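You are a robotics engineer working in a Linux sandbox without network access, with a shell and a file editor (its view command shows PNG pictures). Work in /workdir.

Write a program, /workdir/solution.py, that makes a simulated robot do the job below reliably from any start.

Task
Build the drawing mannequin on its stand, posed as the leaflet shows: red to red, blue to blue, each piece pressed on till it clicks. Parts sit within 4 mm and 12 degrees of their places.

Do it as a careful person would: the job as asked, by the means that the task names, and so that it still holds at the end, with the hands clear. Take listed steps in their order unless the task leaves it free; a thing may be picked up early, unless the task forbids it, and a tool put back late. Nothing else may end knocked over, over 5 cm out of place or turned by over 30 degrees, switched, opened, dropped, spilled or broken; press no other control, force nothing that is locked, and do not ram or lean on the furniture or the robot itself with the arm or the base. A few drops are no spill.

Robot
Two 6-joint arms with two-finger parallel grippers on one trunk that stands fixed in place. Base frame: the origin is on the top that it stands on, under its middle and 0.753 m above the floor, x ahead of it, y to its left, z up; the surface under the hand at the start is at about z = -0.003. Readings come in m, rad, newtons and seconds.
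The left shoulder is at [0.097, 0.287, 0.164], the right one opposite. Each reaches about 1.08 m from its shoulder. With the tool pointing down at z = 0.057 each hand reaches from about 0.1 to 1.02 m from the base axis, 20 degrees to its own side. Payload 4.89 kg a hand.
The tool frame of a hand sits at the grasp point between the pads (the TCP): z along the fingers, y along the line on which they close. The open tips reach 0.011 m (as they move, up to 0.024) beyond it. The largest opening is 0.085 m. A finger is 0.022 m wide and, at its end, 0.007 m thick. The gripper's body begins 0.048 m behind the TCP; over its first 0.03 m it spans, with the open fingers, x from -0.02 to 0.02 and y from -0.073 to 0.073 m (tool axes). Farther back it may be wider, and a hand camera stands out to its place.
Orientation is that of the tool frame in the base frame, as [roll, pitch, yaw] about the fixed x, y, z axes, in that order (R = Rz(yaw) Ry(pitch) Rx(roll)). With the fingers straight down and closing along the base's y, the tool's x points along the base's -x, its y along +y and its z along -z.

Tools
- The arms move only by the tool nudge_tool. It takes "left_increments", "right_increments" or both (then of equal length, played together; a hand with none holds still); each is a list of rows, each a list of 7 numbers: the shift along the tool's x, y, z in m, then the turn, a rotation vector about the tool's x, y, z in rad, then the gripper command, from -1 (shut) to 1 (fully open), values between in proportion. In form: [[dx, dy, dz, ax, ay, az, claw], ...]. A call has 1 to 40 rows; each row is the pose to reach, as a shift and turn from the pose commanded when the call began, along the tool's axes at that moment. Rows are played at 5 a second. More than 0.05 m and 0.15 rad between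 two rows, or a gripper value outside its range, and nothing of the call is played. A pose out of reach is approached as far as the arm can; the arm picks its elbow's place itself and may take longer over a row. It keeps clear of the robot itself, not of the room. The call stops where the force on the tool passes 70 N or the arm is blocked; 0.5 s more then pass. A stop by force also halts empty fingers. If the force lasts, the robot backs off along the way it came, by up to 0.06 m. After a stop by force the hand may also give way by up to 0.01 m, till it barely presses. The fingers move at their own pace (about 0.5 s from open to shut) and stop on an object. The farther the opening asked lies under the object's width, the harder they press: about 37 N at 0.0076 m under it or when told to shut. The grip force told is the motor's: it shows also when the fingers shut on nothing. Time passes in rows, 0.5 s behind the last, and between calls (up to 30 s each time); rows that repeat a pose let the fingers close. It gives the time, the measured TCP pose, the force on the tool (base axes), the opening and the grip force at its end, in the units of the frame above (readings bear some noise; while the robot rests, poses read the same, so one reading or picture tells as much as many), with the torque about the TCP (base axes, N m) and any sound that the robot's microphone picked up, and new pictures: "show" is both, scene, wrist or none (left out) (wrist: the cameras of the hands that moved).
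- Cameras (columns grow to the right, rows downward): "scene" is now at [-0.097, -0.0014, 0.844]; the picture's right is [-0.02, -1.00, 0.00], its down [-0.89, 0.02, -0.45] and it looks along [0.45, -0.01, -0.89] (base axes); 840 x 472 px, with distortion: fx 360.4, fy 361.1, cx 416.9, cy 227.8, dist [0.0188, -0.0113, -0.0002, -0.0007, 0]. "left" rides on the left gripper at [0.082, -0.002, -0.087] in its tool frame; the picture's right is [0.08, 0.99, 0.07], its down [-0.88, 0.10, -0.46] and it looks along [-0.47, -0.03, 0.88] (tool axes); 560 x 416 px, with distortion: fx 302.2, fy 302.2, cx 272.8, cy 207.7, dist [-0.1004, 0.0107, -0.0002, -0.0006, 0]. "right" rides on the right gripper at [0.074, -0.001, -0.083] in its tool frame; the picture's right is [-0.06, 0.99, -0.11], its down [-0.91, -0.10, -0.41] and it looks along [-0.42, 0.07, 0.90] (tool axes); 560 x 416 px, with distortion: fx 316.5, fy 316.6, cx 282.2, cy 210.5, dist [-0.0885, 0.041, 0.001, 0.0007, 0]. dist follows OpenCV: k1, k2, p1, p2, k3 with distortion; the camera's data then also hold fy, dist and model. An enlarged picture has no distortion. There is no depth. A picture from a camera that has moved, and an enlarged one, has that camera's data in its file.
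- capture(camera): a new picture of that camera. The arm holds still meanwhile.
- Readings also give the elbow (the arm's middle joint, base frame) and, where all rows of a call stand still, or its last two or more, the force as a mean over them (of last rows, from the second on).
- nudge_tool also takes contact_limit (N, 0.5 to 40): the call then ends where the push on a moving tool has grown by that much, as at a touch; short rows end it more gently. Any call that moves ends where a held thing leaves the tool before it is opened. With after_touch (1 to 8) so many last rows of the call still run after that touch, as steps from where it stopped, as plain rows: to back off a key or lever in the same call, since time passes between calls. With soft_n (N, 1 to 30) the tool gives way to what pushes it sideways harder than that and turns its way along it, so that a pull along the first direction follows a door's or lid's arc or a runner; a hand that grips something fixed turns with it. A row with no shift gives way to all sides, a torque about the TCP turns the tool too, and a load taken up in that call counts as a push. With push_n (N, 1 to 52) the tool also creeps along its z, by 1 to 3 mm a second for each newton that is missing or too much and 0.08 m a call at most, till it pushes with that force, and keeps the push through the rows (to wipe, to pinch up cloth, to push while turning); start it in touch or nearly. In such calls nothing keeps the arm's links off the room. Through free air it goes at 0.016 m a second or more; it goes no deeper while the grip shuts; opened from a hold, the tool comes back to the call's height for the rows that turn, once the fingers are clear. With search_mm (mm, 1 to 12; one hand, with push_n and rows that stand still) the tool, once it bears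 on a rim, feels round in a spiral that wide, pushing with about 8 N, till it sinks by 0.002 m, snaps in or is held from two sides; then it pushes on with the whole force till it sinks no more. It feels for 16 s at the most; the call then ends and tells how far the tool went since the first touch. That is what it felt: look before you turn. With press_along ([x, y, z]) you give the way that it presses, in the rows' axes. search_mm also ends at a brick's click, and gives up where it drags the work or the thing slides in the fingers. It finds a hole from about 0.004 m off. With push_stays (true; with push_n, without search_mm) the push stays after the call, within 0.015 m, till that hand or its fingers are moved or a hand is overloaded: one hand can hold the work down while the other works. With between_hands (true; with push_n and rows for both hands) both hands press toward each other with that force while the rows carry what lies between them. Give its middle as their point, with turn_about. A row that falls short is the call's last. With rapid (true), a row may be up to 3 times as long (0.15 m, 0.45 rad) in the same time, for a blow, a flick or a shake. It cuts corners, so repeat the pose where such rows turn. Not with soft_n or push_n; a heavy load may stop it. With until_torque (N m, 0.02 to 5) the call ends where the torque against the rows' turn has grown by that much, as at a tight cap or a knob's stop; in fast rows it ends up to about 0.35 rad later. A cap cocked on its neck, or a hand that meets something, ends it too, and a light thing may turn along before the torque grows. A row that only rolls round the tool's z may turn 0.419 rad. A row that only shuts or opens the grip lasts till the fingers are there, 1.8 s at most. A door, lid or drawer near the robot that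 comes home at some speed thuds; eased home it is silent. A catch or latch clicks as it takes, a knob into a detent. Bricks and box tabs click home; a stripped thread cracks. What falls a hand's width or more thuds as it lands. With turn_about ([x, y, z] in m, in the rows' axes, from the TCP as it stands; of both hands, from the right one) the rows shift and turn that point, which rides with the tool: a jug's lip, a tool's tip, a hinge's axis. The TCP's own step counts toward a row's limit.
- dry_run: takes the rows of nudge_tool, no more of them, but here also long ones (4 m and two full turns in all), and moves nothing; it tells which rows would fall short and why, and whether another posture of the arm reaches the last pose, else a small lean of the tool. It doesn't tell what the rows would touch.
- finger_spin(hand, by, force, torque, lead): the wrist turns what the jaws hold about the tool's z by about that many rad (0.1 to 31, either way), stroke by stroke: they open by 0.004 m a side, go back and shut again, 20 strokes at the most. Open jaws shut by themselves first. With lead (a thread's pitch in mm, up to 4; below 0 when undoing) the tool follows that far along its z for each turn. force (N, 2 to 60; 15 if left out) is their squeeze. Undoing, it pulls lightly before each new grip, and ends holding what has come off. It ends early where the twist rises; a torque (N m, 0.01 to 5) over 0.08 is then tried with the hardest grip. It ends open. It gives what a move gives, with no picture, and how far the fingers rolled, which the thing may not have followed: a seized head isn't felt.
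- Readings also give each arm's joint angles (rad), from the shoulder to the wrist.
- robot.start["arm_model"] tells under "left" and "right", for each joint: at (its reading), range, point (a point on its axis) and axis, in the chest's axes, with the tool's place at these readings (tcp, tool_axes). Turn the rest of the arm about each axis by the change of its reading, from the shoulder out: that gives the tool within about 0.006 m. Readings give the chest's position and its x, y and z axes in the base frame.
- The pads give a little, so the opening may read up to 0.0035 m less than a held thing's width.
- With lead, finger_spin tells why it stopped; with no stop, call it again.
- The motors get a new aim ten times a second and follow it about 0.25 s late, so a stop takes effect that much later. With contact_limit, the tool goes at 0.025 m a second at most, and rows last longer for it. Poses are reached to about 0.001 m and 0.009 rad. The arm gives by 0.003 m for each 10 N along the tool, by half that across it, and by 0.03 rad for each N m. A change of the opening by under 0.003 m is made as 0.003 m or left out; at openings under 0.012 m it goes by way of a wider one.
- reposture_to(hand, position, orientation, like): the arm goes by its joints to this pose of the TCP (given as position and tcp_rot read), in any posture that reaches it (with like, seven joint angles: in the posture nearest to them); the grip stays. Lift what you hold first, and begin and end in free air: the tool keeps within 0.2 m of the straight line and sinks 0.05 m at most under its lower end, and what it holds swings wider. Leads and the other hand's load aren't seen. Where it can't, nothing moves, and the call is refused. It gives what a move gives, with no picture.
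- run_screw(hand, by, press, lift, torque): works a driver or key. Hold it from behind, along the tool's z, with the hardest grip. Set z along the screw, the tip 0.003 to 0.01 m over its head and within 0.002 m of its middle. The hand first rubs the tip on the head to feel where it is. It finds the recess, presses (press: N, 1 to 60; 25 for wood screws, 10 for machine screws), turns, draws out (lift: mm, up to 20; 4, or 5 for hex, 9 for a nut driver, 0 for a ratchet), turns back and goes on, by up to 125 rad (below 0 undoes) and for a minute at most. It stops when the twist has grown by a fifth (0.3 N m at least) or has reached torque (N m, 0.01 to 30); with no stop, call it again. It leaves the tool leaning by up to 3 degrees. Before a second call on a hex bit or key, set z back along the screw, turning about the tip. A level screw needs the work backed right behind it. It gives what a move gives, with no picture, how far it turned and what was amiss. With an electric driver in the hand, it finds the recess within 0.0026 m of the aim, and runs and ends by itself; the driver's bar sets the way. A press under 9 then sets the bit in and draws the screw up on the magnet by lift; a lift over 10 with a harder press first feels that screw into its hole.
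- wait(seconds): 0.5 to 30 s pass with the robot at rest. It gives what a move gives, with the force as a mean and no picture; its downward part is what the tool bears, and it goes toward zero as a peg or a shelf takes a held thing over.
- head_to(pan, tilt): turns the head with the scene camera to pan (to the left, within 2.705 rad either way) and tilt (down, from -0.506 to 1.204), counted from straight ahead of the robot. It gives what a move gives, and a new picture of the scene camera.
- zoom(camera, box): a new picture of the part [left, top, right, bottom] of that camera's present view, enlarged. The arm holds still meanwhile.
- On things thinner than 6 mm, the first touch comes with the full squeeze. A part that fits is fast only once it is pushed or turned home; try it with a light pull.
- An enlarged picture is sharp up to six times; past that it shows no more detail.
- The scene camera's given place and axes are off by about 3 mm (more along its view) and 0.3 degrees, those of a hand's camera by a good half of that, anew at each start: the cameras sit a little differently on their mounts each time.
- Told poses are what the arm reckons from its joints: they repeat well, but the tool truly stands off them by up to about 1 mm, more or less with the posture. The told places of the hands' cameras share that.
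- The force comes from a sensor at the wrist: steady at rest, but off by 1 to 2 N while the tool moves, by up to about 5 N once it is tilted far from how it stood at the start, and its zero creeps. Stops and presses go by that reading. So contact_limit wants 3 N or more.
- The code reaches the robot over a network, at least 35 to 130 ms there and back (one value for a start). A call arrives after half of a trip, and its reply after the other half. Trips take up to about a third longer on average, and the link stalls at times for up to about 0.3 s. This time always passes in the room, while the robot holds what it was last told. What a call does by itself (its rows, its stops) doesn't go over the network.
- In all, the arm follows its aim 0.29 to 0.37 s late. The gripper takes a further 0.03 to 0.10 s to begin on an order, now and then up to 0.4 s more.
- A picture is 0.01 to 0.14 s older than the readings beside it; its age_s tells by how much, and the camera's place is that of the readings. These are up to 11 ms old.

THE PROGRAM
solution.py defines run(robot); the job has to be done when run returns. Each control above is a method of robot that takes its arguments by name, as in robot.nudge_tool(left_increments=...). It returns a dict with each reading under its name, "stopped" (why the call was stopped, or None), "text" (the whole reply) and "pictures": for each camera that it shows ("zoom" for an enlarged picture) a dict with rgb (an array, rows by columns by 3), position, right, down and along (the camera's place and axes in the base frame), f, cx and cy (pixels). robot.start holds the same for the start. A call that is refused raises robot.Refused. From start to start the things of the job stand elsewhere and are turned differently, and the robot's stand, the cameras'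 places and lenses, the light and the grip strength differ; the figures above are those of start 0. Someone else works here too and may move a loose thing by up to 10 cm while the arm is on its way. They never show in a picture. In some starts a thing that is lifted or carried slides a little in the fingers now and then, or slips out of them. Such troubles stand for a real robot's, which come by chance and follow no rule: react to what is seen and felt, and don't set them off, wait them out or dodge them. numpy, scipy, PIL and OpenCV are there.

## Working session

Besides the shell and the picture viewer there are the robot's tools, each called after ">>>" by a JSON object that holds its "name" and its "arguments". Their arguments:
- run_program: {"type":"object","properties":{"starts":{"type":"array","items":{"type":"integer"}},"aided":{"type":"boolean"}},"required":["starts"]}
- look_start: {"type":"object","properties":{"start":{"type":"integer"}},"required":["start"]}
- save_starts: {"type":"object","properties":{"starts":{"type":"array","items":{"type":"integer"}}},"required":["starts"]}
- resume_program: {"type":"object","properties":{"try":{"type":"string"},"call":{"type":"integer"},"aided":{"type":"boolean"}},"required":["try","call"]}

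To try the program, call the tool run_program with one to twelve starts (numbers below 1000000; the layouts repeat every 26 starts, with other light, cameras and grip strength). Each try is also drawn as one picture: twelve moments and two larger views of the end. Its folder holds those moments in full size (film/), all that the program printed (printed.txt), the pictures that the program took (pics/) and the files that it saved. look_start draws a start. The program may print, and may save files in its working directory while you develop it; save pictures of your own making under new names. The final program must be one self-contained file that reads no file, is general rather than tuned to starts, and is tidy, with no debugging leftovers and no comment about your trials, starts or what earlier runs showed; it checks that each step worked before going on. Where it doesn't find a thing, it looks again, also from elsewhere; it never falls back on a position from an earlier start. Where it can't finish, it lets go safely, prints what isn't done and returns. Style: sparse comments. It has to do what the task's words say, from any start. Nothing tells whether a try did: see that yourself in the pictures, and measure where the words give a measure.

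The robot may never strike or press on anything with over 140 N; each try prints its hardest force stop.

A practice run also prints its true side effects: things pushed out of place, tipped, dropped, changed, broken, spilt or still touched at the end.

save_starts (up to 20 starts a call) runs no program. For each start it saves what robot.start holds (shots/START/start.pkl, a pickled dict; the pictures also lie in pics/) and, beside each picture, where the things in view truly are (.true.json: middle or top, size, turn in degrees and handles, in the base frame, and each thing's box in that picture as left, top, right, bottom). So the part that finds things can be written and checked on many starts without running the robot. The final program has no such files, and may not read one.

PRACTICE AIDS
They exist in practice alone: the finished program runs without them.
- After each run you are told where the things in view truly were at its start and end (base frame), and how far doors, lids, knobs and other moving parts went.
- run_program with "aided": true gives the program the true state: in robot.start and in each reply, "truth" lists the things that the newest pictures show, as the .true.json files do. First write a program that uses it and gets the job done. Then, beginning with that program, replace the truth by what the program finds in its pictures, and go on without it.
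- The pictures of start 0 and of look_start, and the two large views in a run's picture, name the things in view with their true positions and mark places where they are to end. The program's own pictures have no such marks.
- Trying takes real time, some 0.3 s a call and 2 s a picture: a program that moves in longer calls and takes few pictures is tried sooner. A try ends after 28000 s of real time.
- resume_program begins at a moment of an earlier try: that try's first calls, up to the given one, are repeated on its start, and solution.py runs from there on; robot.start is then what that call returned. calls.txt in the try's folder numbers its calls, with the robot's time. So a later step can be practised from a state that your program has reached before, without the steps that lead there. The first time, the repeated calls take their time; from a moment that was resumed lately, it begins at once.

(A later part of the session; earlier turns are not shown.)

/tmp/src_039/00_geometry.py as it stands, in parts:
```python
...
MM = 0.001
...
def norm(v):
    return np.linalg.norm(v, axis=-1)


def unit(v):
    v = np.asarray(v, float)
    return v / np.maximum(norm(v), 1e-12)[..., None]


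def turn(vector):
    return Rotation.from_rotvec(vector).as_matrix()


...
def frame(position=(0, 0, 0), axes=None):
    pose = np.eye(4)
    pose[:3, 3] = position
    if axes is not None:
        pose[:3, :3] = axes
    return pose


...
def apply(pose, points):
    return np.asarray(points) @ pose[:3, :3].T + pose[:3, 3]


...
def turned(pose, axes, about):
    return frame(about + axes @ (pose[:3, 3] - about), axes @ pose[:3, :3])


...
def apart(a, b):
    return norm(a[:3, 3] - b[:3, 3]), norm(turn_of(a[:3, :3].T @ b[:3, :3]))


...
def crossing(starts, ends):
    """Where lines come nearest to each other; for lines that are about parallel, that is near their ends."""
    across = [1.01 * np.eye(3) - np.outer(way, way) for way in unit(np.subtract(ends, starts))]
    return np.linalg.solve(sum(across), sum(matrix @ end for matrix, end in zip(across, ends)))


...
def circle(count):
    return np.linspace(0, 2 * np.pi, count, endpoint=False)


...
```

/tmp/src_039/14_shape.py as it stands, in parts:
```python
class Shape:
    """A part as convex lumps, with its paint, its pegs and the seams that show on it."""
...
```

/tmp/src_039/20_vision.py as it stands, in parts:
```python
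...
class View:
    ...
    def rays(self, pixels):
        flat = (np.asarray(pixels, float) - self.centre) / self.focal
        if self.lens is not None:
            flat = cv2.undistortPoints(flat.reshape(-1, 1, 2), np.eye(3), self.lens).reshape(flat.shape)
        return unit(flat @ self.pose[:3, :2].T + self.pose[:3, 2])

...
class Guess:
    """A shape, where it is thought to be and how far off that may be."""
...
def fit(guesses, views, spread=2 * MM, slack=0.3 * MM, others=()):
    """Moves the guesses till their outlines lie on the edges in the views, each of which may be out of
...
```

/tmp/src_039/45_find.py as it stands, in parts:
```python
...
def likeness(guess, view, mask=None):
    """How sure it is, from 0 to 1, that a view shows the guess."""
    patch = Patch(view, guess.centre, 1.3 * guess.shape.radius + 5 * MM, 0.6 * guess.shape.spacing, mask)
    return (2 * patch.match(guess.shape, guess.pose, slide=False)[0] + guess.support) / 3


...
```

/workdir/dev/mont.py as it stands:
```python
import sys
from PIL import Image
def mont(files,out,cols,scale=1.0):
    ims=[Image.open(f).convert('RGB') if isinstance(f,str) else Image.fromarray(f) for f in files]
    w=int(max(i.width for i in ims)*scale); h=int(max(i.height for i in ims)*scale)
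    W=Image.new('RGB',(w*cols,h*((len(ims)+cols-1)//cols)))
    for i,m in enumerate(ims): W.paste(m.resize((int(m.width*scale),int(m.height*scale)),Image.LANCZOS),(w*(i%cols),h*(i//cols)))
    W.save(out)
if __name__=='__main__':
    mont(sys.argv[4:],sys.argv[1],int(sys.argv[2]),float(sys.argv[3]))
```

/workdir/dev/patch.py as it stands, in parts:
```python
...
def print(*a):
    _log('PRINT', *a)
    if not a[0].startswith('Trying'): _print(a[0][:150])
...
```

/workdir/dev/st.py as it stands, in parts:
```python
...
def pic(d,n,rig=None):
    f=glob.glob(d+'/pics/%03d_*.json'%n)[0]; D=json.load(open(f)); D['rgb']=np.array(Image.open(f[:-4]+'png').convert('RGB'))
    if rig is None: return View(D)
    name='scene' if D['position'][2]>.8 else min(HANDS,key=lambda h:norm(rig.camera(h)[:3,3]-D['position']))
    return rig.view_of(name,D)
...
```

```bash
cd /workdir && cat src/10_shapes.py src/12_kit.py src/14_shape.py src/20_vision.py; cat dev/st.py; cat dev/lib.py
```

```text
# ---------------------------------------------------------------- shapes

def along_loop(loop, spacing):
    """Evenly spaced points on a closed polygon, and its direction at each."""
    steps = np.roll(loop, -1, 0) - loop
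    ends = np.cumsum(norm(steps))
    at = np.arange(spacing / 2, ends[-1], spacing)
    side = np.searchsorted(ends, at)
    ways = unit(steps[side])
    return loop[side] + steps[side] - ways * (ends[side] - at)[:, None], ways


class Lump:
    """A convex piece of one colour."""

    def __init__(self, points, colour='wood'):
        self.points, self.colour = np.reshape(points, (-1, 3)), colour
        planes = ConvexHull(self.points).equations
        self.planes = planes[np.unique(planes[:, :3].round(2), axis=0, return_index=True)[1]]
        self.centre = (self.points.min(0) + self.points.max(0)) / 2
        self.radius = norm(self.points - self.centre).max()

    def moved(self, pose):
        lump = copy.copy(self)
        lump.points, lump.centre, lump.planes = apply(pose, self.points), apply(pose, self.centre), self.planes @ inverse(pose)
        return lump

    def crossed(self, start, ends, margin):
        """Which of the segments from start to the ends meet this lump, grown by the margin."""
        ways = ends - start
        result = norm(np.cross(unit(ways), self.centre - start)) < self.radius + 2 * margin
        if result.any():
            rate = ways[result] @ self.planes[:, :3].T
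            rate[np.abs(rate) < 1e-12] = 1e-12
            at = (margin - self.planes[:, :3] @ start - self.planes[:, 3]) / rate
            enter = np.where(rate < 0, at, 0).max(1)
            result[result] = np.maximum(enter, 0) < np.minimum(np.where(rate > 0, at, 1).min(1), 1)
        return result

    def distance(self, points):
        return (points @ self.planes[:, :3].T + self.planes[:, 3]).max(-1)

    def skin(self, spacing):
        low, high = self.points.min(0), self.points.max(0)
        grid = lattice(*(np.arange(a - spacing, b + spacing, spacing) for a, b in zip(low, high)))
        ways = grid[np.abs(self.distance(grid)) < 0.6 * spacing] - self.centre
        depth = -(self.planes[:, :3] @ self.centre + self.planes[:, 3])
        return self.centre + ways / np.maximum((ways @ self.planes[:, :3].T / depth).max(1), 1e-6)[:, None]


def lathe(rings, at=(0, 0, 0), squareness=2.0, sides=32):
    """Points of rings (height, radius) or (height, half width, half depth) round an upright axis."""
    turns = circle(sides)
    x, y = (np.sign(v) * np.abs(v) ** (2 / squareness) for v in (np.cos(turns), np.sin(turns)))
    return np.array([np.c_[ring[1] * x, ring[-1] * y, np.full(sides, ring[0])] for ring in rings]) + at


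def facets(rings):
    return np.stack([rings[:-1, :-1], rings[:-1, 1:], rings[1:, 1:], rings[1:, :-1]], 2).reshape(-1, 4, 3)


# Measures in mm. A part's origin is the mouth of its socket, z is up as it stands in the figure.
# Turned pieces are rings of (height, radius), oval ones of (height, half width, half depth).
KIT = {
    'peg': [(0, 2.9), (5.65, 2.9), (6.7, 1.95)],
    'stand': dict(turned=[[(-18.4, 56.2), (-17.3, 57.3), (-6.2, 57.35), (-2.66, 55.8), (0, 51.55)]],
                  pegs=[(-16.85, 0, 0), (16.85, 0, 0)], pad=(12.02, 0.82, -22.73)),
    'foot': dict(sole=[(9.75, 4.9), (8.73, 7.09), (6.09, 8.13), (-19.8, 9.7), (-30.26, 6.35), (-32.5, 3.04)],
                 edge=[(0, 3.3), (1.1, 0.85), (3.1, 0), (8.6, 0), (10.3, 0.76), (11.2, 2.8)],
                 painted=[[(11, 6.3), (12.3, 7.0), (14.2, 7.36), (16.75, 6.89), (18.2, 5.96)]], pegs=[(0, 0, 18.3)]),
    'shin': dict(turned=[[(0, 6.2), (2, 6.64), (10, 7.05)],
                         [(9, 6.83), (24, 8.57), (29.88, 8.93), (35.72, 7.76), (37.28, 6.08)],
                         [(37, 5.9), (38.72, 7.23), (41.85, 7.92), (44.7, 7.23), (45.7, 6.2)]],
                 pegs=[(0, 0, 45.8)], ring=[(3.04, 6.87), (8.96, 7.03)]),
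    'thigh': dict(turned=[[(0, 7.13), (2, 7.8), (26, 10.1), (32.53, 10.57), (38.59, 9.16), (40.15, 6.91)],
                          [(39.76, 6.65), (41.59, 8.06), (44.1, 8.51), (46.57, 7.6), (47.55, 6.4)]],
                  pegs=[(0, 0, 47.7)], ring=[(3.03, 8.03), (8.9, 8.47)]),
    'hip': dict(turned=[[(0, 23.72, 13.19), (2.37, 26.41, 14.46), (8.94, 26.89, 14.72), (17.88, 24.39, 13.29),
                         (23.76, 18.79, 10.38), (25.7, 5, 3)]],
                squareness=2.58, pegs=[(0, 0, 25.8)]),
    'waist': dict(turned=[[(0, 8.0), (2.8, 10.2), (7.9, 11.34), (12.9, 10.25), (15.85, 7.9)]], pegs=[(0, 0, 15.95)]),
    'chest': dict(turned=[[(0, 12.89, 8.8), (2.03, 14.23, 9.81), (18.1, 18.13, 12.55), (28.82, 20.4, 13.81),
                           (38.25, 17.12, 11.69), (41.45, 10.7, 6.85)]],
                  squareness=2.0, pegs=[(0, 0, 41.6)], shoulder=(30.6, 0, 28.74),
                  cup=[(-9.97, 2.85), (-7.43, 6.43), (-4.02, 8.06), (0, 8.35)],
                  strut=[(16, -3.4, 21.2), (26, 3.4, 26.1)]),
    'neck': dict(turned=[[(0, 7.32), (2, 7.32), (4, 6.76)], [(3, 6.77), (13, 6.7), (13.95, 6.25)]],
                 pegs=[(0, 0, 14.05)]),
    'head': dict(turned=[[(0, 6.42), (3.02, 8.93), (10.03, 11.43), (18.05, 12.89), (24.89, 12.46), (30.78, 9.89),
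                          (34.26, 5.43), (35.17, 1)]], pegs=[]),
    'arm': dict(turned=[[(0, 6.49), (2.41, 7.86), (5.66, 8.86), (10.76, 8.48), (14.79, 5.68), (16.22, 1)]],
                elbow=[(-14.9, 5.0), (-11.68, 6.98), (-7.27, 7.53), (-2.73, 7.0), (0, 5.82)],
                shaft=[(6, 4.7), (12.06, 6.83), (20.11, 7.18), (33.93, 6.07), (39, 4.35)], shaft_height=7.42,
                pegs=[(43.5, 0, 14.9)], ring=[(3, 8.0), (7, 8.8), (11, 8.3)]),
    'forearm': dict(turned=[[(0, 6.09), (2, 6.87), (10, 7.52), (24, 6.56), (32.86, 5.15), (35.12, 3.76)],
                            [(34.72, 4.03), (37.9, 5.85), (43.79, 7.17), (49.74, 6.51), (53.52, 3.98), (54.69, 1)]],
                    pegs=[], ring=[(3.05, 7.16), (8.96, 7.47)]),
}


class Shape:
    """A part as convex lumps, with its paint, its pegs and the seams that show on it."""

    def __init__(self, kind, colour, scale):
        spec, size = KIT[kind], scale * MM
        self.kind, self.colour = kind, colour
        self.round = kind in ('shin', 'thigh', 'waist', 'neck', 'head', 'forearm')
        self.spacing = (2.0 if kind == 'stand' else 1.0) * MM
        self.pegs = np.reshape(spec['pegs'], (-1, 3))
        pieces = [(lathe(rings, squareness=spec.get('squareness', 2), sides=96 if kind == 'stand' else 32), 'wood')
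                  for rings in spec.get('turned', [])]
        paint, seams = [], []
        if 'ring' in spec:
            band = lathe(spec['ring'])
            paint.append((facets(band[:, np.r_[:32, 0]]), colour))
            seams += [(loop, None) for loop in band if self.round]
        if kind == 'stand':
            radius, heel, toe = spec['pad']
            pad = lathe([(0, radius)], sides=46)[0] @ turn(Z * np.pi / 46).T
            pad[:, 1] += np.where(pad[:, 1] > 0, heel, toe)
            paint += [(pad[None] + peg, side) for peg, side in zip(self.pegs, ('red', 'blue'))]
            seams += [(pad + peg, Z) for peg in self.pegs]
        elif kind == 'foot':
            sole = np.array([(x, y, 0) for y, x in spec['sole']] + [(-x, y, 0) for y, x in spec['sole'][::-1]])
            inward = unit(np.cross(np.roll(sole, -1, 0) - sole, Z))
            inward = unit(inward + np.roll(inward, 1, 0))
            pieces.append((np.array([sole + inset * inward + height * Z for height, inset in spec['edge']]), 'wood'))
            pieces.append((lathe(spec['painted'][0]), colour))
        elif kind == 'hip':
            paint += [(facets(pieces[0][0][:-1, np.r_[-3:4] + k]), side) for k, side in ((16, 'red'), (0, 'blue'))]
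        elif kind == 'chest':
            for flip, side in (([-1, 1, 1], 'red'), ([1, 1, 1], 'blue')):
                self.pegs = np.r_[self.pegs, [np.multiply(spec['shoulder'], flip)]]
                pieces += [(corners(*spec['strut']) * flip, 'wood'), (lathe(spec['cup'], self.pegs[-1]), side)]
        elif kind == 'arm':
            pieces.append((lathe(spec['shaft'])[..., ::-1] + spec['shaft_height'] * Z, 'wood'))
            pieces.append((lathe(spec['elbow'], self.pegs[0]), 'wood'))
        pieces += [(lathe(KIT['peg'], peg, sides=16), 'metal') for peg in self.pegs]
        self.pegs = self.pegs * size
        self.lumps = [Lump(points * size, tone) for points, tone in pieces]
        self.paint = [(polygons * size, tone) for polygons, tone in paint]
        self.seams = []
        for loop, normal in seams:
            points, ways = along_loop(loop * size, self.spacing)
            self.seams.append((points, ways, unit(points * [1, 1, 0]) if normal is None else 0 * points + normal))
        self.points = np.concatenate([lump.points for lump in self.lumps])
        self.centre = (self.points.min(0) + self.points.max(0)) / 2
        self.radius = norm(self.points - self.centre).max()
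        self.skin = np.concatenate([lump.skin(2.5 * self.spacing) for lump in self.lumps])
        self.balls = np.array([(*lump.centre, lump.radius) for lump in self.lumps])
        if kind == 'stand':
            self.balls = size * np.array([(*(40 * heading(k) - 12 * Z), 22) for k in circle(10)] + [(0, 0, -20, 33)])

    def joined(self, others):
        """This shape with (shape, pose) others fixed to it, for looking at them as one."""
        whole = copy.copy(self)
        whole.lumps = self.lumps + [lump.moved(pose) for shape, pose in others for lump in shape.lumps]
        whole.seams = self.seams + [(apply(pose, points), ways @ pose[:3, :3].T, normals @ pose[:3, :3].T)
                                    for shape, pose in others for points, ways, normals in shape.seams]
        return whole


# ---------------------------------------------------------------- vision

def camera_pose(picture):
    axes = np.c_[picture['right'], picture['down'], picture['along']]
    return frame(picture['position'], Rotation.from_matrix(axes).as_matrix())


class View:
    """A picture with its camera's pose and lens."""

    def __init__(self, picture, correction=np.eye(4), stretch=1.0, cast=12.0):
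        self.rgb = np.asarray(picture['rgb'], np.uint8)
        self.told = camera_pose(picture)
        self.told_focal = np.array([picture['f'], picture.get('fy') or picture['f']], float)
        self.correct(correction, stretch)
        self.centre = np.array([picture['cx'], picture['cy']], float)
        self.size = np.array(self.rgb.shape[1::-1])
        self.lens = None if picture.get('dist') is None else np.array(picture['dist'], float)
        self.cast, self.faded = cast, 0.0
        self.hands, self.arms = [], FIXED_BALLS[FIXED_BALLS[:, 2] < 0.12]

    def correct(self, correction, stretch):
        self.pose, self.stretch, self.focal = self.told @ correction, stretch, self.told_focal * stretch

    @property
    def eye(self):
        return self.pose[:3, 3]

    def imagined(self, pose, hands):
        view = copy.copy(self)
        view.pose, view.hands = pose, hands
        return view

    def cut(self, low, high, factor):
        """The camera of a part of this view, scaled."""
        view = copy.copy(self)
        view.size = np.ceil((high - low) * factor).astype(int)
        view.focal, view.centre = self.focal * factor, (self.centre - low) * factor
        return view

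    def project(self, points, pose=None):
        local = apply(inverse(self.pose if pose is None else pose), points)
        flat = local[..., :2] / np.maximum(local[..., 2:], 1e-3)
        if self.lens is not None:
            square = np.minimum((flat ** 2).sum(-1, keepdims=True), 2.5)
            flat = flat * (1 + self.lens[0] * square + self.lens[1] * square ** 2)
        return flat * self.focal + self.centre

    def rays(self, pixels):
        flat = (np.asarray(pixels, float) - self.centre) / self.focal
        if self.lens is not None:
            flat = cv2.undistortPoints(flat.reshape(-1, 1, 2), np.eye(3), self.lens).reshape(flat.shape)
        return unit(flat @ self.pose[:3, :2].T + self.pose[:3, 2])

    def on_level(self, pixels, height):
        rays = self.rays(pixels)
        return self.eye + rays * (height - self.eye[2]) / np.minimum(rays[..., 2:], -0.02)

    def shows(self, pixels, border=0):
        return ((pixels >= border) & (pixels <= self.size - 1 - border)).all(-1)

    def pixels_per_metre(self, point):
        return self.focal[0] / max(apply(inverse(self.pose), point)[2], 0.02)

    def smooth(self):
        return cv2.GaussianBlur(self.rgb.astype(np.float32), (0, 0), 0.9)

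    def tint_map(self):
        return np.stack(self.tints(cv2.medianBlur(self.rgb, 3).astype(np.float32)), -1).astype(np.float32)

    def tints(self, rgb):
        """How much each colour looks like wood, red paint and blue paint."""
        red, green, blue = np.moveaxis(rgb, -1, 0)
        is_red = ramp((red + blue - 2 * green) / (red + 15), 0.15, 0.3) * ramp(red - blue, 10, 20)
        is_blue = ramp((blue - green) / (blue + 15), 0.23, 0.33) * ramp(blue - red, 6, 14)
        return ramp(red - blue - self.cast, 6, 20) * (1 - is_red), is_red, is_blue


def sample(image, pixels):
    pixels = np.asarray(pixels, np.float32)
    return cv2.remap(image, pixels[..., 0], pixels[..., 1], cv2.INTER_LINEAR, borderMode=cv2.BORDER_REPLICATE)


def hidden(eye, points, bodies, margin=0.0):
    """Which points lie behind or in the given (lumps, pose) bodies."""
    result = np.zeros(len(points), bool)
    for lumps, pose in bodies:
        back = inverse(pose)
        local_eye, local = apply(back, eye), apply(back, points)
        for lump in lumps:
            result |= lump.crossed(local_eye, local, margin)
    return result


def outline(shape, pose, view, others=()):
    """Visible points on a shape's outline and seams: in its frame, in the picture, their normals, and
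    whether they part wood or paint from the background."""
    eye = apply(inverse(pose), view.eye)
    found = []
    for lump in shape.lumps:
        flat = view.project(apply(pose, lump.points)).astype(np.float32)
        ring = lump.points[cv2.convexHull(flat, returnPoints=False)[:, 0]]
        points, ways = along_loop(ring, shape.spacing)
        behind = eye + 2 * (points - eye)
        keep, free = np.ones(len(points), bool), np.full(len(points), lump.colour != 'metal')
        for rest in shape.lumps:
            if rest is not lump:
                over = rest.crossed(eye, behind, 0.15 * MM)
                free &= ~over
                keep &= ~(over if rest.colour == lump.colour else rest.crossed(eye, points, 0.15 * MM))
        found.append((points[keep], ways[keep], free[keep]))
    for points, ways, normals in shape.seams:
        keep = (unit(eye - points) * normals).sum(1) > 0.2
        keep &= ~hidden(eye, points + 0.8 * MM * normals, [(shape.lumps, np.eye(4))], 0.3 * MM)
        found.append((points[keep], ways[keep], np.zeros(keep.sum(), bool)))
    points, ways, free = (np.concatenate(column) for column in zip(*found))
    world = apply(pose, points)
    pixels = view.project(world)
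    step = unit(view.project(apply(pose, points + 0.1 * MM * ways)) - pixels)
    keep = view.shows(pixels, 4) & ~hidden(view.eye, world, view.hands, 1.5 * MM)
    keep[keep] = ~hidden(view.eye, world[keep], others, 0.5 * MM)
    return points[keep], pixels[keep], np.c_[step[:, 1], -step[:, 0]][keep], free[keep]


def motion(view, points, normals, about):
    """Pixels along the normals for each metre of shift and each radian of turn about a point."""
    moved = view.project(points[:, None] + 1e-5 * np.eye(3)) - view.project(points)[:, None]
    by_shift = (moved * normals[:, None]).sum(-1) / 1e-5
    return np.c_[by_shift, np.cross(points - about, by_shift)]


class Edges:
    """The edges that a picture shows across a shape's expected outline."""

    def __init__(self, shape, pose, view, image, reach, others):
        self.view = view
        self.points, self.pixels, self.normals, free = outline(shape, pose, view, others)
        self.scale = view.pixels_per_metre(apply(pose, shape.centre))
        self.offsets = self.strength = np.zeros((0, 1))
        if not len(self.points):
            return
        count = int(max(reach * self.scale, 3)) + 4
        steps = np.arange(-count, count + 1.0)
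        line = self.pixels[:, None] + steps[:, None] * self.normals[:, None]
        beside = 1.5 * self.normals[:, None, ::-1] * [1, -1]
        colours = sum(sample(image, line + k * beside) for k in (-1, 0, 1)) / 3
        change = colours[:, 2:] - colours[:, :-2]
        grey = change.mean(-1)
        slope = np.hypot(grey, 1.5 * norm(change - grey[..., None]))
        before, here, after = slope[:, 1:-3], slope[:, 2:-2], slope[:, 3:-1]
        peak = (here >= before) & (here > after)
        self.offsets = steps[3:-3] + peak * 0.5 * (after - before) / np.maximum(2 * here - before - after, 1e-6)
        contrast = (here / (3 + 0.04 * colours[:, 3:-3].mean(-1))) ** 2
        tinted = np.minimum(sum(view.tints(colours)), 1)
        fitting = (0.25 + 0.75 * tinted[:, :-6]) * (1 - 0.6 * tinted[:, 6:])
        self.seen = peak * contrast / (1 + contrast)
        self.strength = self.seen * np.where(free[:, None], fitting, 0.6)

    def pull(self, expected, spread):
        """Where each point's edge most likely is, in pixels along its normal, and how sure that is."""
        spread = max(spread * self.scale, 0.8)
        weights = self.strength * np.exp(-0.5 * ((self.offsets - expected[:, None]) / spread) ** 2)
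        sharp = weights ** 2 + 1e-20
        best = weights.max(1)
        return (sharp * self.offsets).sum(1) / sharp.sum(1), best / (best + 0.2)

    def matches(self):
        """The points whose edges are clear, where those lie in the picture, and their normals."""
        offsets, keep = self.pull(np.zeros(len(self.points)), 0.3 * MM)[0], self.support()
        return self.points[keep], (self.pixels + offsets[:, None] * self.normals)[keep], self.normals[keep]

    def support(self):
        if not len(self.points):
            return np.zeros(0, bool)
        return ((np.abs(self.offsets) < max(0.25 * MM * self.scale, 1.0)) & (self.seen > 0.4)).any(1)


class Guess:
    """A shape, where it is thought to be and how far off that may be."""

    def __init__(self, shape, pose, shift=5 * MM, tilt=0.2, spin=0.2):
        self.shape, self.first, self.pose = shape, pose, pose
        axis = np.outer(pose[:3, 2], pose[:3, 2])
        self.belief = block_diag(np.diag(1 / (np.ones(3) * shift) ** 2),
                                 (np.eye(3) - axis) / tilt ** 2 + axis / (0.003 if shape.round else spin) ** 2)
        self.edges, self.support = [], 0.0

    @property
    def centre(self):
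        return apply(self.pose, self.shape.centre)

    def gone(self):
        return np.r_[self.centre - apply(self.first, self.shape.centre),
                     turn_of(self.pose[:3, :3] @ self.first[:3, :3].T)]


def fit(guesses, views, spread=2 * MM, slack=0.3 * MM, others=()):
    """Moves the guesses till their outlines lie on the edges in the views, each of which may be out of
    place by its slack. Gives how far things appear shifted in each view."""
    images = [view.smooth() for view in views]
    belief = block_diag(*(guess.belief for guess in guesses),
                        np.diag(np.repeat(1 / np.broadcast_to(slack, len(views)) ** 2, 3)))
    shifts, count = np.zeros((len(views), 3)), 6 * len(guesses)

    def find_edges(reach):
        for guess in guesses:
            rest = [*others, *((other.shape.lumps, other.pose) for other in guesses if other is not guess)]
            guess.edges = [Edges(guess.shape, shifted(guess.pose, shift), view, image, reach,
                                 [(lumps, shifted(pose, shift)) for lumps, pose in rest])
                           for view, image, shift in zip(views, images, shifts)]

    for spread in np.geomspace(spread, 0.15 * MM, max(int(np.log(spread / (0.15 * MM)) / 0.45), 0) + 2):
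        find_edges(3 * spread)
        terms = [(edges, np.r_[6 * i:6 * i + 6, count + 3 * j:count + 3 * j + 3],
                  motion(edges.view, apply(guess.pose, edges.points), edges.normals, guess.centre)[:, np.r_[:6, :3]])
                 for i, guess in enumerate(guesses) for j, edges in enumerate(guess.edges)]
        gone = np.concatenate([*(guess.gone() for guess in guesses), *shifts])
        step = 0 * gone
        for _ in range(4):
            left, right = belief.copy(), -belief @ gone
            for edges, columns, rates in terms:
                offset, weight = edges.pull(rates @ step[columns], spread)
                weight = weight / max(1.5, spread * edges.scale) ** 2
                left[np.ix_(columns, columns)] += rates.T @ (rates * weight[:, None])
                right[columns] += rates.T @ (offset * weight)
            step = np.linalg.solve(left, right)
        for guess, change in zip(guesses, step[:count].reshape(-1, 6)):
            guess.pose = shifted(turned(guess.pose, turn(change[3:]), guess.centre), change[:3])
        shifts += step[count:].reshape(-1, 3)
    find_edges(0.5 * MM)
    for guess in guesses:
        support = np.concatenate([edges.support() for edges in guess.edges])
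        guess.support = support.sum() / max(len(support), 20)
    return shifts


def insight(shape, pose, view, about, others=()):
    """What a view would tell of a shape's shift and its turn about a point, as an information matrix."""
    points, _, normals, _ = outline(shape, pose, view, others)
    rates = motion(view, apply(pose, points), normals, about) / view.pixels_per_metre(about)
    return rates.T @ rates / (0.5 * MM) ** 2


exec(open('/workdir/dev/lib.py').read())
def restore(d,call):
    """job as saved before this call, with the arms at the last 'went' poses"""
    f=max((x for x in glob.glob(d+'/state_*.pkl') if int(x.split('_')[-1][:-4])<=call),key=lambda x:int(x.split('_')[-1][:-4])); D=pickle.load(open(f,'rb'))
    class R: start=dict(pickle.load(open('/workdir/shots/0/start.pkl','rb')))
    job=Job(R); rig,room=job.rig,job.room
    rig.__dict__.update(D['rig']); room.__dict__.update(D['room']); room.resize(room.scale); room.leaflet=Lump(D['leaflet'])
    for p,x in zip(room.parts,D['parts']): p.__dict__.update(x)
    for l in open(d+'/log.txt'):
        w=l.split()
        if len(w)>3 and w[0].isdigit() and int(w[0])<=call:
            if w[2]=='went': put(rig,w[3],parse(l))
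            if w[3]=='at': rig.state[('left' if w[2]=='L' else 'right')+'_opening']=float(l.split('open ')[1].split()[0])/1000
    return job
def parse(l):
    p,z,x=[np.array(s.split(),float) for s in re.findall(r'\[(.*?)\]',l)][-3:]; z=unit(z); y=unit(np.cross(z,x)); return frame(p/1000,np.c_[np.cross(y,z),y,z])
def put(rig,h,P):
    rig.state[h+'_position']=P[:3,3]; rig.state[h+'_tcp_rot']=Rotation.from_matrix(P[:3,:3]).as_euler('xyz'); rig.state[h+'_joint angles']=np.insert(joint_angles(h,P)[0][0],2,0)
def gaps(rig,h):
    c,r=rig.balls(h); c=c[0]; o,orr=rig.balls(OTHER[h]); room=rig.room
    for n,(O,R) in dict(fixed=(FIXED_BALLS[:,:3],FIXED_BALLS[:,3]),other=(o[0],orr)).items():
        g=norm(c[10:,None]-O)-r[10:,None]-R; i,j=np.unravel_index(g.argmin(),g.shape); print(' ',h,n,'%.3f'%g.min(),'ball',i+10,c[i+10],'vs',j,O[j])
    for n,g in dict(leaflet=room.leaflet.distance(c)-r,walls=(c@room.walls[:,:3].T+room.walls[:,3]).min(-1)-r).items(): print(' ',h,n,'%.3f'%g.min(),g.argmin(),c[g.argmin()])
from PIL import Image
def pic(d,n,rig=None):
    f=glob.glob(d+'/pics/%03d_*.json'%n)[0]; D=json.load(open(f)); D['rgb']=np.array(Image.open(f[:-4]+'png').convert('RGB'))
    if rig is None: return View(D)
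    name='scene' if D['position'][2]>.8 else min(HANDS,key=lambda h:norm(rig.camera(h)[:3,3]-D['position']))
    return rig.view_of(name,D)
def picnums(d): return sorted(int(f.split('/')[-1].split('_')[0]) for f in glob.glob(d+'/pics/*_zoom.json'))
import sys,glob,pickle,time,json
sys.path.insert(0,'/workdir/dev')
from mont import mont
for _f in sorted(glob.glob('/workdir/src/*.py')): exec(compile(open(_f).read(),_f,'exec'))
np.set_printoptions(precision=3,suppress=True,linewidth=170)
def mkview(d):
    v=View.__new__(View); v.hands=[]; v.cast=10.; v.arms=FIXED_BALLS[:8]; v.__dict__.update(d); return v
def draw(view,items,others=(),k=1):
    im=cv2.resize(view.rgb,None,fx=k,fy=k,interpolation=cv2.INTER_CUBIC) if k!=1 else view.rgb.copy()
    for shape,pose in items:
        e=Edges(shape,pose,view,view.smooth(),0.5*MM,others)
        for p,s in zip(e.pixels,e.support()):
            cv2.circle(im,tuple(np.round(((p+.5)*k-.5)*16).astype(int)),16,(0,255,0) if s else (255,0,255),-1,cv2.LINE_AA,4)
    return im
def Fit(shape,pose,views,spread=2*MM,shift=5*MM,tilt=0.2,spin=0.2,others=(),slack=0.01*MM):
    g=Guess(shape,pose,shift,tilt,spin); fit([g],views,spread,slack,others); return g
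```

```bash
cd /workdir && ls runs/039_start2012/ && ls runs/039_start2012/pics | awk -F_ '$1>=700 && $1<=765' | grep png | tr '\n' ' '; python3 dev/mont.py /tmp/m.png 3 0.8 $(ls runs/039_start2012/pics/{722,724,728,733,738,739}_*.png); cat runs/039_start2012/printed.txt | sort | uniq -c
```

```text
calls.txt
film
film.png
pics
printed.txt
solution.py
705_zoom.png 706_zoom.png 718_zoom.png 719_zoom.png 722_zoom.png 724_zoom.png 728_zoom.png 733_zoom.png 738_zoom.png 739_zoom.png 741_zoom.png 742_zoom.png 748_zoom.png 753_zoom.png 754_zoom.png 755_zoom.png 756_zoom.png 758_zoom.png 759_zoom.png 762_zoom.png       1 Not done: the red arm could not be fitted; still to be pressed on: red arm, blue arm, red forearm, blue forearm.
     22 Trying again: the red arm does not go onto its peg.
```

View /tmp/m.png

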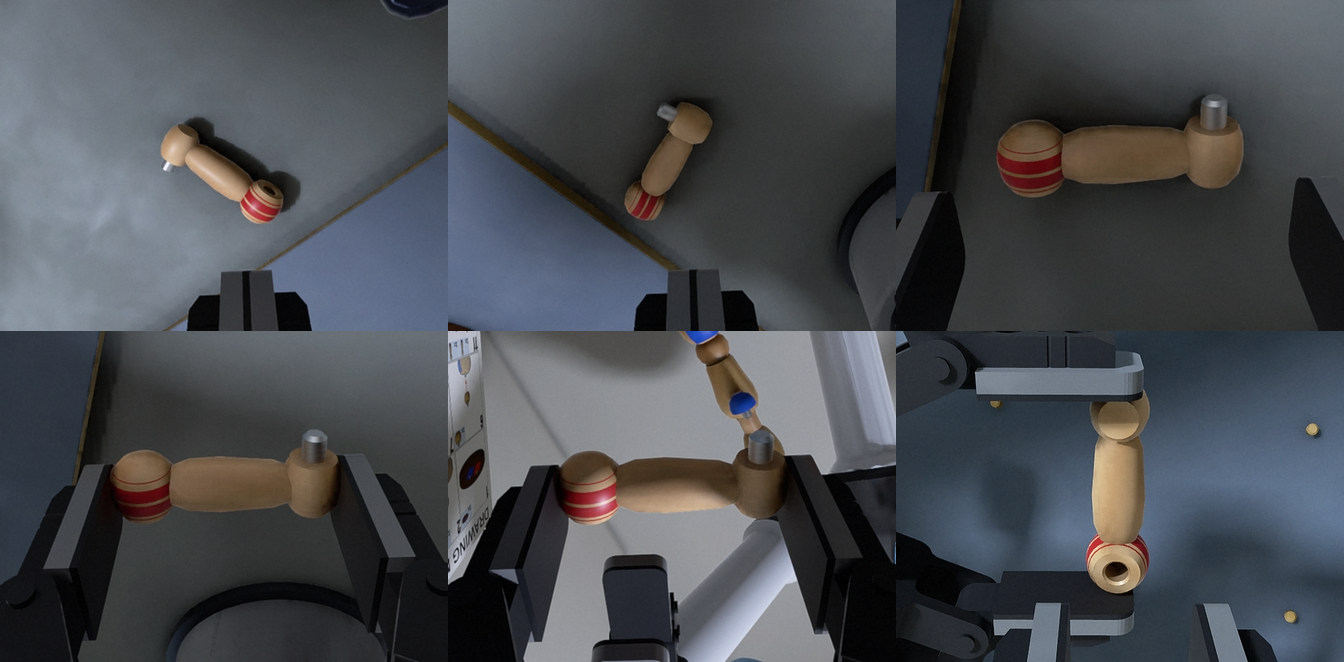

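```bash
cd /workdir && cat > /tmp/t1.py <<'E'
exec(open('/workdir/dev/st.py').read())
d='runs/039_start2012'
vs=[pic(d,n) for n in (722,724,728)]
for v in vs: print(v.size,v.eye)
# triangulate ball and elbow
def tri(px): return crossing([v.eye for v in vs[:2]],[v.eye+v.rays(np.array(p)/0.8) for v,p in zip(vs,px)])
ball=tri([(262,201),(644-448,200)]); elbow=tri([(180,144),(691-448,122)]); peg=tri([(167,165),(664-448,112)])
print(ball,elbow,peg,norm(ball-elbow))
scale=norm(ball-elbow)/0.0435
sh=Shape('arm','red',scale)
x=unit(elbow-ball); z=peg-elbow; z=unit(z-x*(z@x)); P=frame(ball-7.42*MM*scale*z,np.c_[x,np.cross(z,x),z])
g=Guess(sh,P,3*MM); fit([g],vs[:2],2*MM,1*MM); P=g.pose
print(scale,g.support,P)
ims=[]
for roll in circle(12):
    Q=turned(P,turn(roll*P[:3,0]),apply(P,7.42*MM*scale*Z))
    g=Guess(sh,Q); fit([g],vs[:2],3*MM,1*MM)
    one=[]
    for v in vs:
        h=Guess(sh,Q,(4*MM,4*MM,1.5*MM)); fit([h],[v],2*MM,0.01*MM); one+= [h.support,likeness(h,v)]
    print('%4.0f'%np.degrees(roll),'-> %4.0f'%np.degrees(apart(g.pose,P)[1]),'sup %.2f'%g.support,'like %.2f'%np.mean([likeness(g,v) for v in vs[:2]]),np.array(one))
E
OMP_NUM_THREADS=1 python3 /tmp/t1.py; cat src/00_geometry.py; cat src/35_room.py
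```

```text
[560 414] [ 0.074 -0.028  0.23 ]
[560 414] [ 0.028 -0.226  0.201]
[560 414] [ 0.14  -0.179  0.118]
[ 0.127 -0.095 -0.03 ] [ 0.084 -0.122 -0.031] [ 0.092 -0.133 -0.03 ] 0.05052569790889038
1.1615102967561008 0.18097447795823665 [[-0.843 -0.036  0.536  0.124]
 [-0.536 -0.012 -0.844 -0.089]
 [ 0.037 -0.999 -0.01  -0.033]
 [ 0.     0.     0.     1.   ]]
   0 ->    0 sup 0.19 like 0.16 [0.217 0.233 0.141 0.103 0.078 0.026]
  30 ->   42 sup 0.15 like 0.14 [0.201 0.211 0.153 0.104 0.098 0.033]
  60 ->   68 sup 0.17 like 0.18 [0.232 0.231 0.174 0.115 0.062 0.021]
  90 ->   79 sup 0.17 like 0.17 [0.241 0.263 0.17  0.121 0.091 0.03 ]
 120 ->  121 sup 0.17 like 0.18 [0.234 0.267 0.123 0.094 0.097 0.032]
 150 ->  128 sup 0.20 like 0.19 [0.197 0.236 0.139 0.101 0.082 0.027]
 180 ->  173 sup 0.16 like 0.16 [0.233 0.234 0.166 0.114 0.102 0.035]
 210 ->  147 sup 0.21 like 0.21 [0.201 0.229 0.138 0.093 0.084 0.028]
 240 ->  108 sup 0.25 like 0.22 [0.169 0.212 0.146 0.091 0.054 0.018]
 270 ->   92 sup 0.17 like 0.16 [0.228 0.247 0.127 0.104 0.069 0.023]
 300 ->   66 sup 0.15 like 0.17 [0.254 0.276 0.12  0.11  0.091 0.03 ]
 330 ->   40 sup 0.19 like 0.21 [0.236 0.25  0.094 0.092 0.054 0.018]
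"""Builds the drawing mannequin on its stand."""
import collections
import contextlib
import copy
import functools
import heapq
import itertools
import re

import cv2
import numpy as np
from scipy.linalg import block_diag
from scipy.optimize import least_squares
from scipy.spatial import ConvexHull, KDTree
from scipy.spatial.transform import Rotation

MM = 0.001
X, Y, Z = np.eye(3)
HANDS = ('left', 'right')
OTHER = {'left': 'right', 'right': 'left'}


class Trouble(Exception):
    """A step did not work; the caller may try it another way."""


class NoWay(Trouble):
    """A move was not begun."""


class Blocked(Trouble):
    """An arm got no farther on a way that had seemed free."""


# ---------------------------------------------------------------- geometry

def norm(v):
    return np.linalg.norm(v, axis=-1)


def unit(v):
    v = np.asarray(v, float)
    return v / np.maximum(norm(v), 1e-12)[..., None]


def turn(vector):
    return Rotation.from_rotvec(vector).as_matrix()


def turn_of(matrix):
    return Rotation.from_matrix(matrix).as_rotvec()


def turn_onto(a, b):
    axis = np.cross(a, b)
    if norm(axis) < 1e-9:
        axis = np.cross(a, X if abs(a[0]) < 0.9 else Y) * 1e-9
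    return turn(unit(axis) * np.arctan2(norm(axis), np.dot(a, b)))


def frame(position=(0, 0, 0), axes=None):
    pose = np.eye(4)
    pose[:3, 3] = position
    if axes is not None:
        pose[:3, :3] = axes
    return pose


def inverse(pose):
    return frame(-pose[:3, :3].T @ pose[:3, 3], pose[:3, :3].T)


def apply(pose, points):
    return np.asarray(points) @ pose[:3, :3].T + pose[:3, 3]


def shifted(pose, shift):
    return frame(pose[:3, 3] + shift, pose[:3, :3])


def turned(pose, axes, about):
    return frame(about + axes @ (pose[:3, 3] - about), axes @ pose[:3, :3])


def between(a, b, share):
    way = turn_of(b[:3, :3] @ a[:3, :3].T)
    return frame(a[:3, 3] + share * (b[:3, 3] - a[:3, 3]), turn(way * share) @ a[:3, :3])


def apart(a, b):
    return norm(a[:3, 3] - b[:3, 3]), norm(turn_of(a[:3, :3].T @ b[:3, :3]))


def differ(a, b):
    distance, swing = apart(a, b)
    return distance > 4 * MM or swing > 0.1


def crossing(starts, ends):
    """Where lines come nearest to each other; for lines that are about parallel, that is near their ends."""
    across = [1.01 * np.eye(3) - np.outer(way, way) for way in unit(np.subtract(ends, starts))]
    return np.linalg.solve(sum(across), sum(matrix @ end for matrix, end in zip(across, ends)))


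def heading(azimuth, elevation=0.0):
    return np.array([np.cos(azimuth) * np.cos(elevation), np.sin(azimuth) * np.cos(elevation),
                     np.sin(elevation)])


def azimuth_of(v):
    return np.arctan2(v[1], v[0])


def lattice(*values):
    return np.stack(np.meshgrid(*values, indexing='ij'), -1).reshape(-1, len(values)).astype(float)


def corners(low, high):
    return lattice(*zip(low, high))


def spun(pose, by):
    return pose @ frame(axes=turn(by * Z))


def upright(pose):
    return spun(frame(pose[:3, 3]), azimuth_of(pose[:3, 0]))


def backed(tool, distance):
    return tool @ frame(-distance * Z)


def circle(count):
    return np.linspace(0, 2 * np.pi, count, endpoint=False)


def ramp(value, low, high):
    return np.clip((value - low) / (high - low), 0, 1)


# ---------------------------------------------------------------- the work place

TABLE_HALF = np.array([0.695, 0.402])
STAND_RADIUS = 0.055


class Part:
    """A piece of the figure, with the (part, peg number) pairs that it goes onto."""

    def __init__(self, kind, colour=None, bases=(), spin=0.0):
        self.kind, self.colour, self.bases, self.spin = kind, colour, bases, spin
        self.name = f'{colour} {kind}' if colour else kind
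        self.shape = self.pose = None
        self.built, self.perched, self.sure = not bases, False, 0.0
        self.grasped, self.laying_cost = [], 5.5

    def pegs_below(self):
        return np.array([apply(base.pose, base.shape.pegs[peg]) for base, peg in self.bases])

    @property
    def centre(self):
        return apply(self.pose, self.shape.centre)


def figure():
    """The stand and the parts in the leaflet's order."""
    sides = ('red', 'blue')
    parts = [Part('stand')]
    parts += [Part('foot', side, [(parts[0], k)]) for k, side in enumerate(sides)]
    for kind in ('shin', 'thigh'):
        parts += [Part(kind, below.colour, [(below, 0)]) for below in parts[-2:]]
    parts.append(Part('hip', None, [(thigh, 0) for thigh in parts[-2:]]))
    for kind in ('waist', 'chest', 'neck', 'head'):
        parts.append(Part(kind, None, [(parts[-1], 0)]))
    parts += [Part('arm', side, [(parts[-3], 1 + k)], np.pi * (1 - k)) for k, side in enumerate(sides)]
    return parts + [Part('forearm', below.colour, [(below, 0)]) for below in parts[-2:]]


class Room:
    """The parts and whatever else the arms have to keep clear of."""

    def __init__(self):
        self.parts = figure()
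        self.stand = self.parts[0]
        self.table = 0.0
        self.walls = self.leaflet = self.board = self.board_half = None
        self.pins = np.zeros((0, 3))
        self.resize(0.98)

    def resize(self, scale):
        self.scale = scale
        for part in self.parts:
            part.shape = Shape(part.kind, part.colour, scale)

    def place(self, part):
        return spun(frame(part.pegs_below().mean(0)), azimuth_of(self.stand.pose[:3, 0]) + part.spin)

    def twist(self, part):
        return 0.0 if part.shape.round else apart(upright(part.pose), self.place(part))[1]

    def fix(self, part):
        """Notes that a part has clicked home, which leaves only its turn about a single peg open."""
        place = self.place(part)
        axes = (place if part.shape.round or len(part.bases) > 1 else upright(part.pose))[:3, :3]
        part.pose, part.sure, part.built, part.perched = frame(place[:3, 3], axes), 1.0, True, False

    def whole(self):
        """The stand's shape with all that is built on it."""
        back = inverse(self.stand.pose)
        return self.stand.shape.joined([(part.shape, back @ part.pose) for part in self.parts[1:] if part.built])

    def move_figure(self, pose):
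        change = upright(pose) @ inverse(upright(self.stand.pose))
        for part in self.parts:
            if part.built or part.perched:
                part.pose = change @ part.pose

    def near(self, point, distance, but=()):
        return [part for part in self.parts if part.pose is not None and part not in but
                and norm(part.centre - point) < distance + part.shape.radius]

    def bodies(self, point, distance, but=()):
        return [(part.shape.lumps, part.pose) for part in self.near(point, distance, but)]

    def limbs(self):
        return [(part.shape.lumps, part.pose) for part in self.parts[1:] if part.built]

    def off_board(self, points):
        return (np.abs(apply(inverse(self.board), points)[..., :2]) - self.board_half).max(-1)

    def off_stand(self, points):
        return norm((points - self.stand.centre)[..., :2]) - STAND_RADIUS * self.scale

    def on_table(self, points):
        return (np.abs(points @ self.walls[:, :3].T + self.walls[:, 3] - TABLE_HALF) < TABLE_HALF - 0.01).all(-1)

    def heights(self, points, margin=0.0):
        """How high points are over the stand or the board, both grown by the margin, or over the table."""
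        return points[..., 2] - np.select([self.off_stand(points) < margin, self.off_board(points) < margin],
                                          [self.stand.pose[2, 3], self.board[2, 3]], self.table)

    def obstacles(self, point, but=()):
        """Points on what stands near a place."""
        rim = apply(self.board, np.c_[[(1, 1), (1, -1), (-1, -1), (-1, 1)] * self.board_half, np.full(4, -MM)])
        pins = (self.pins[:, None] + lathe([(2, 2.3), (5, 2.3)], sides=6).reshape(-1, 3) * MM).reshape(-1, 3)
        low = np.r_[pins, along_loop(rim, 4 * MM)[0]]
        skins = [apply(part.pose, part.shape.skin[::1 if norm(part.centre - point) < 0.07 else 4])
                 for part in self.near(point, 0.2, but)]
        return np.concatenate([low[norm(low - point) < 0.08], *skins])

    def side_gaps(self, centres, radii):
        gaps = np.minimum((centres @ self.walls[:, :3].T + self.walls[:, 3]).min(-1), self.leaflet.distance(centres))
        return np.minimum((gaps - radii).min(1), ball_gaps(centres, radii, FIXED_BALLS[:, :3], FIXED_BALLS[:, 3]))

    def part_gaps(self, centres, radii, parts):
        balls = np.concatenate([np.c_[apply(part.pose, part.shape.balls[:, :3]), part.shape.balls[:, 3]] for part in parts])
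        return ball_gaps(centres, radii, balls[:, :3], balls[:, 3])

    def low_gaps(self, centres, radii, berths):
        return np.minimum((centres[..., 2] - radii).min(1) - self.table - 0.015,
                          self.part_gaps(centres, radii + berths, [part for part in self.parts if part.pose is not None]))

    def figure_gaps(self, tools, boxes):
        """The gaps between the figure and boxes that ride on the tool at these poses."""
        points = np.concatenate([apply(part.pose, part.shape.skin[::5]) for part in self.parts if part.built])
        return np.array([box_gap(apply(inverse(tool), points), boxes) for tool in tools])
```

```bash
cd /workdir && sed -i 's|v.eye+v.rays(np.array(p)/0.8)|v.on_level(np.array(p)/0.8,0.005)|' /tmp/t1.py && OMP_NUM_THREADS=1 python3 /tmp/t1.py
```

```text
[560 414] [ 0.074 -0.028  0.23 ]
[560 414] [ 0.028 -0.226  0.201]
[560 414] [ 0.14  -0.179  0.118]
[ 0.116 -0.099  0.005] [ 0.079 -0.123  0.004] [ 0.086 -0.133  0.005] 0.0439300712310066
1.009886694965669 0.9622641509433962 [[-0.842 -0.026  0.539  0.113]
 [-0.539  0.083 -0.838 -0.093]
 [-0.023 -0.996 -0.084  0.003]
 [ 0.     0.     0.     1.   ]]
   0 ->    0 sup 0.96 like 0.86 [0.947 0.906 0.973 0.928 0.979 0.92 ]
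  30 ->   42 sup 0.72 like 0.69 [0.821 0.728 0.978 0.928 0.915 0.878]
  60 ->   61 sup 0.72 like 0.66 [0.833 0.719 0.675 0.7   0.685 0.698]
  90 ->   85 sup 0.66 like 0.65 [0.844 0.716 0.695 0.703 0.71  0.69 ]
 120 ->  150 sup 0.67 like 0.69 [0.726 0.762 0.668 0.68  0.719 0.687]
 150 ->  157 sup 0.64 like 0.70 [0.727 0.767 0.73  0.761 0.702 0.803]
 180 ->  178 sup 0.75 like 0.79 [0.782 0.848 0.766 0.851 0.71  0.801]
 210 ->  126 sup 0.74 like 0.67 [0.758 0.721 0.737 0.74  0.674 0.767]
 240 ->  109 sup 0.76 like 0.69 [0.779 0.717 0.723 0.729 0.758 0.695]
 270 ->  106 sup 0.74 like 0.69 [0.778 0.695 0.649 0.702 0.762 0.701]
 300 ->  101 sup 0.74 like 0.68 [0.915 0.88  0.698 0.7   0.718 0.679]
 330 ->   14 sup 0.80 like 0.78 [0.947 0.913 0.717 0.776 0.973 0.915]
```

```bash
cd /workdir && ls runs | tail -60 | tr '\n' ' '; cat dev/mk.sh; ls dev; cat dev/short.py; grep -n -i "measure" $(ls -d runs/038* | head -1)/log.txt | head -8
```

```text
031_start17 031_start18 031_start19 031_start20 031_start21 031_start22 031_start24 031_start25 031_start3 031_start7 031_start9 032_start1 032_start4 032_start7 032_start9 033_start10 033_start12 033_start23 033_start4 033_start8 033_start9 034_start10 034_start12 034_start16 034_start2 034_start8 034_start9 035_start13 035_start5 035_start6 036_start1000 036_start1001 036_start1002 036_start1003 036_start1004 036_start1005 036_start1006 036_start1007 036_start1008 036_start1009 037_start1000 037_start1009 038_start1000 038_start1009 038_start1010 038_start1011 038_start1012 038_start1013 039_start2002 039_start2003 039_start2004 039_start2005 039_start2006 039_start2007 039_start2008 039_start2009 039_start2010 039_start2011 039_start2012 039_start2013 #!/bin/bash
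# usage: mk.sh [final | pics | nopics] [extra file]
cd /workdir; cat src/*.py > solution.py
if [ "$1" != final ]; then [ "$1" = nopics ] && echo "_PICS=False" >> solution.py || echo "_PICS=True" >> solution.py; cat dev/patch.py $2 >> solution.py; fi
python3 -c "compile(open('solution.py').read(),'s','exec')"
base0.py
corr0.pkl
cov.sh
drop.py
e1.py
e2.py
e3.py
e4.py
e5.py
e6.py
e7.py
ed.py
ev.sh
ev2.sh
gr.py
layout1.pkl
layout10.pkl
layout11.pkl
layout12.pkl
layout13.pkl
layout16.pkl
layout2.pkl
layout22.pkl
layout23.pkl
layout4.pkl
layout8.pkl
lg.sh
lib.py
mk.sh
mkx.py
mont.py
near.py
odd.py
partfit.py
patch.py
poses_chest.pkl
poses_shin.pkl
pr.py
shapefit.py
short.py
sn.py
st.py
standfit.py
svy.py
t1.py
t2.py
t3.py
t4.py
t5.py
t6.py
tall.py
tch.py
tcov.py
tplan.py
trake.py
tri.py
tstd.py
twhy.py
world0.py
x1.py
xcommon.py

_bo = Rig.back_out
def _bo2(self, hand, q):
    _log('BACKOUT', hand, self.state[hand + '_joint angles'], 'other', self.state[OTHER[hand] + '_joint angles']); _bo(self, hand, q); _log('backed to', self.state[hand + '_joint angles'])
Rig.back_out = _bo2
_ff = find_furniture
def find_furniture(views, room):
    _ff(views, room); _log('leaflet', room.leaflet.points[[0, 4]].round(3).tolist(), 'walls', room.walls.round(3).tolist())
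47:  49  102.2  measure red foot left cpu 40
109:  83  204.3  measure red foot right cpu 43
149: 101  243.0  measure red foot left cpu 51
226: 142  315.2  measure blue foot left cpu 54
268: 163  369.8  measure blue foot right cpu 63
362: 215  459.6  measure red shin right cpu 68
452: 263  544.7  measure blue shin right cpu 77
578: 336  674.7  measure red thigh right cpu 88
```

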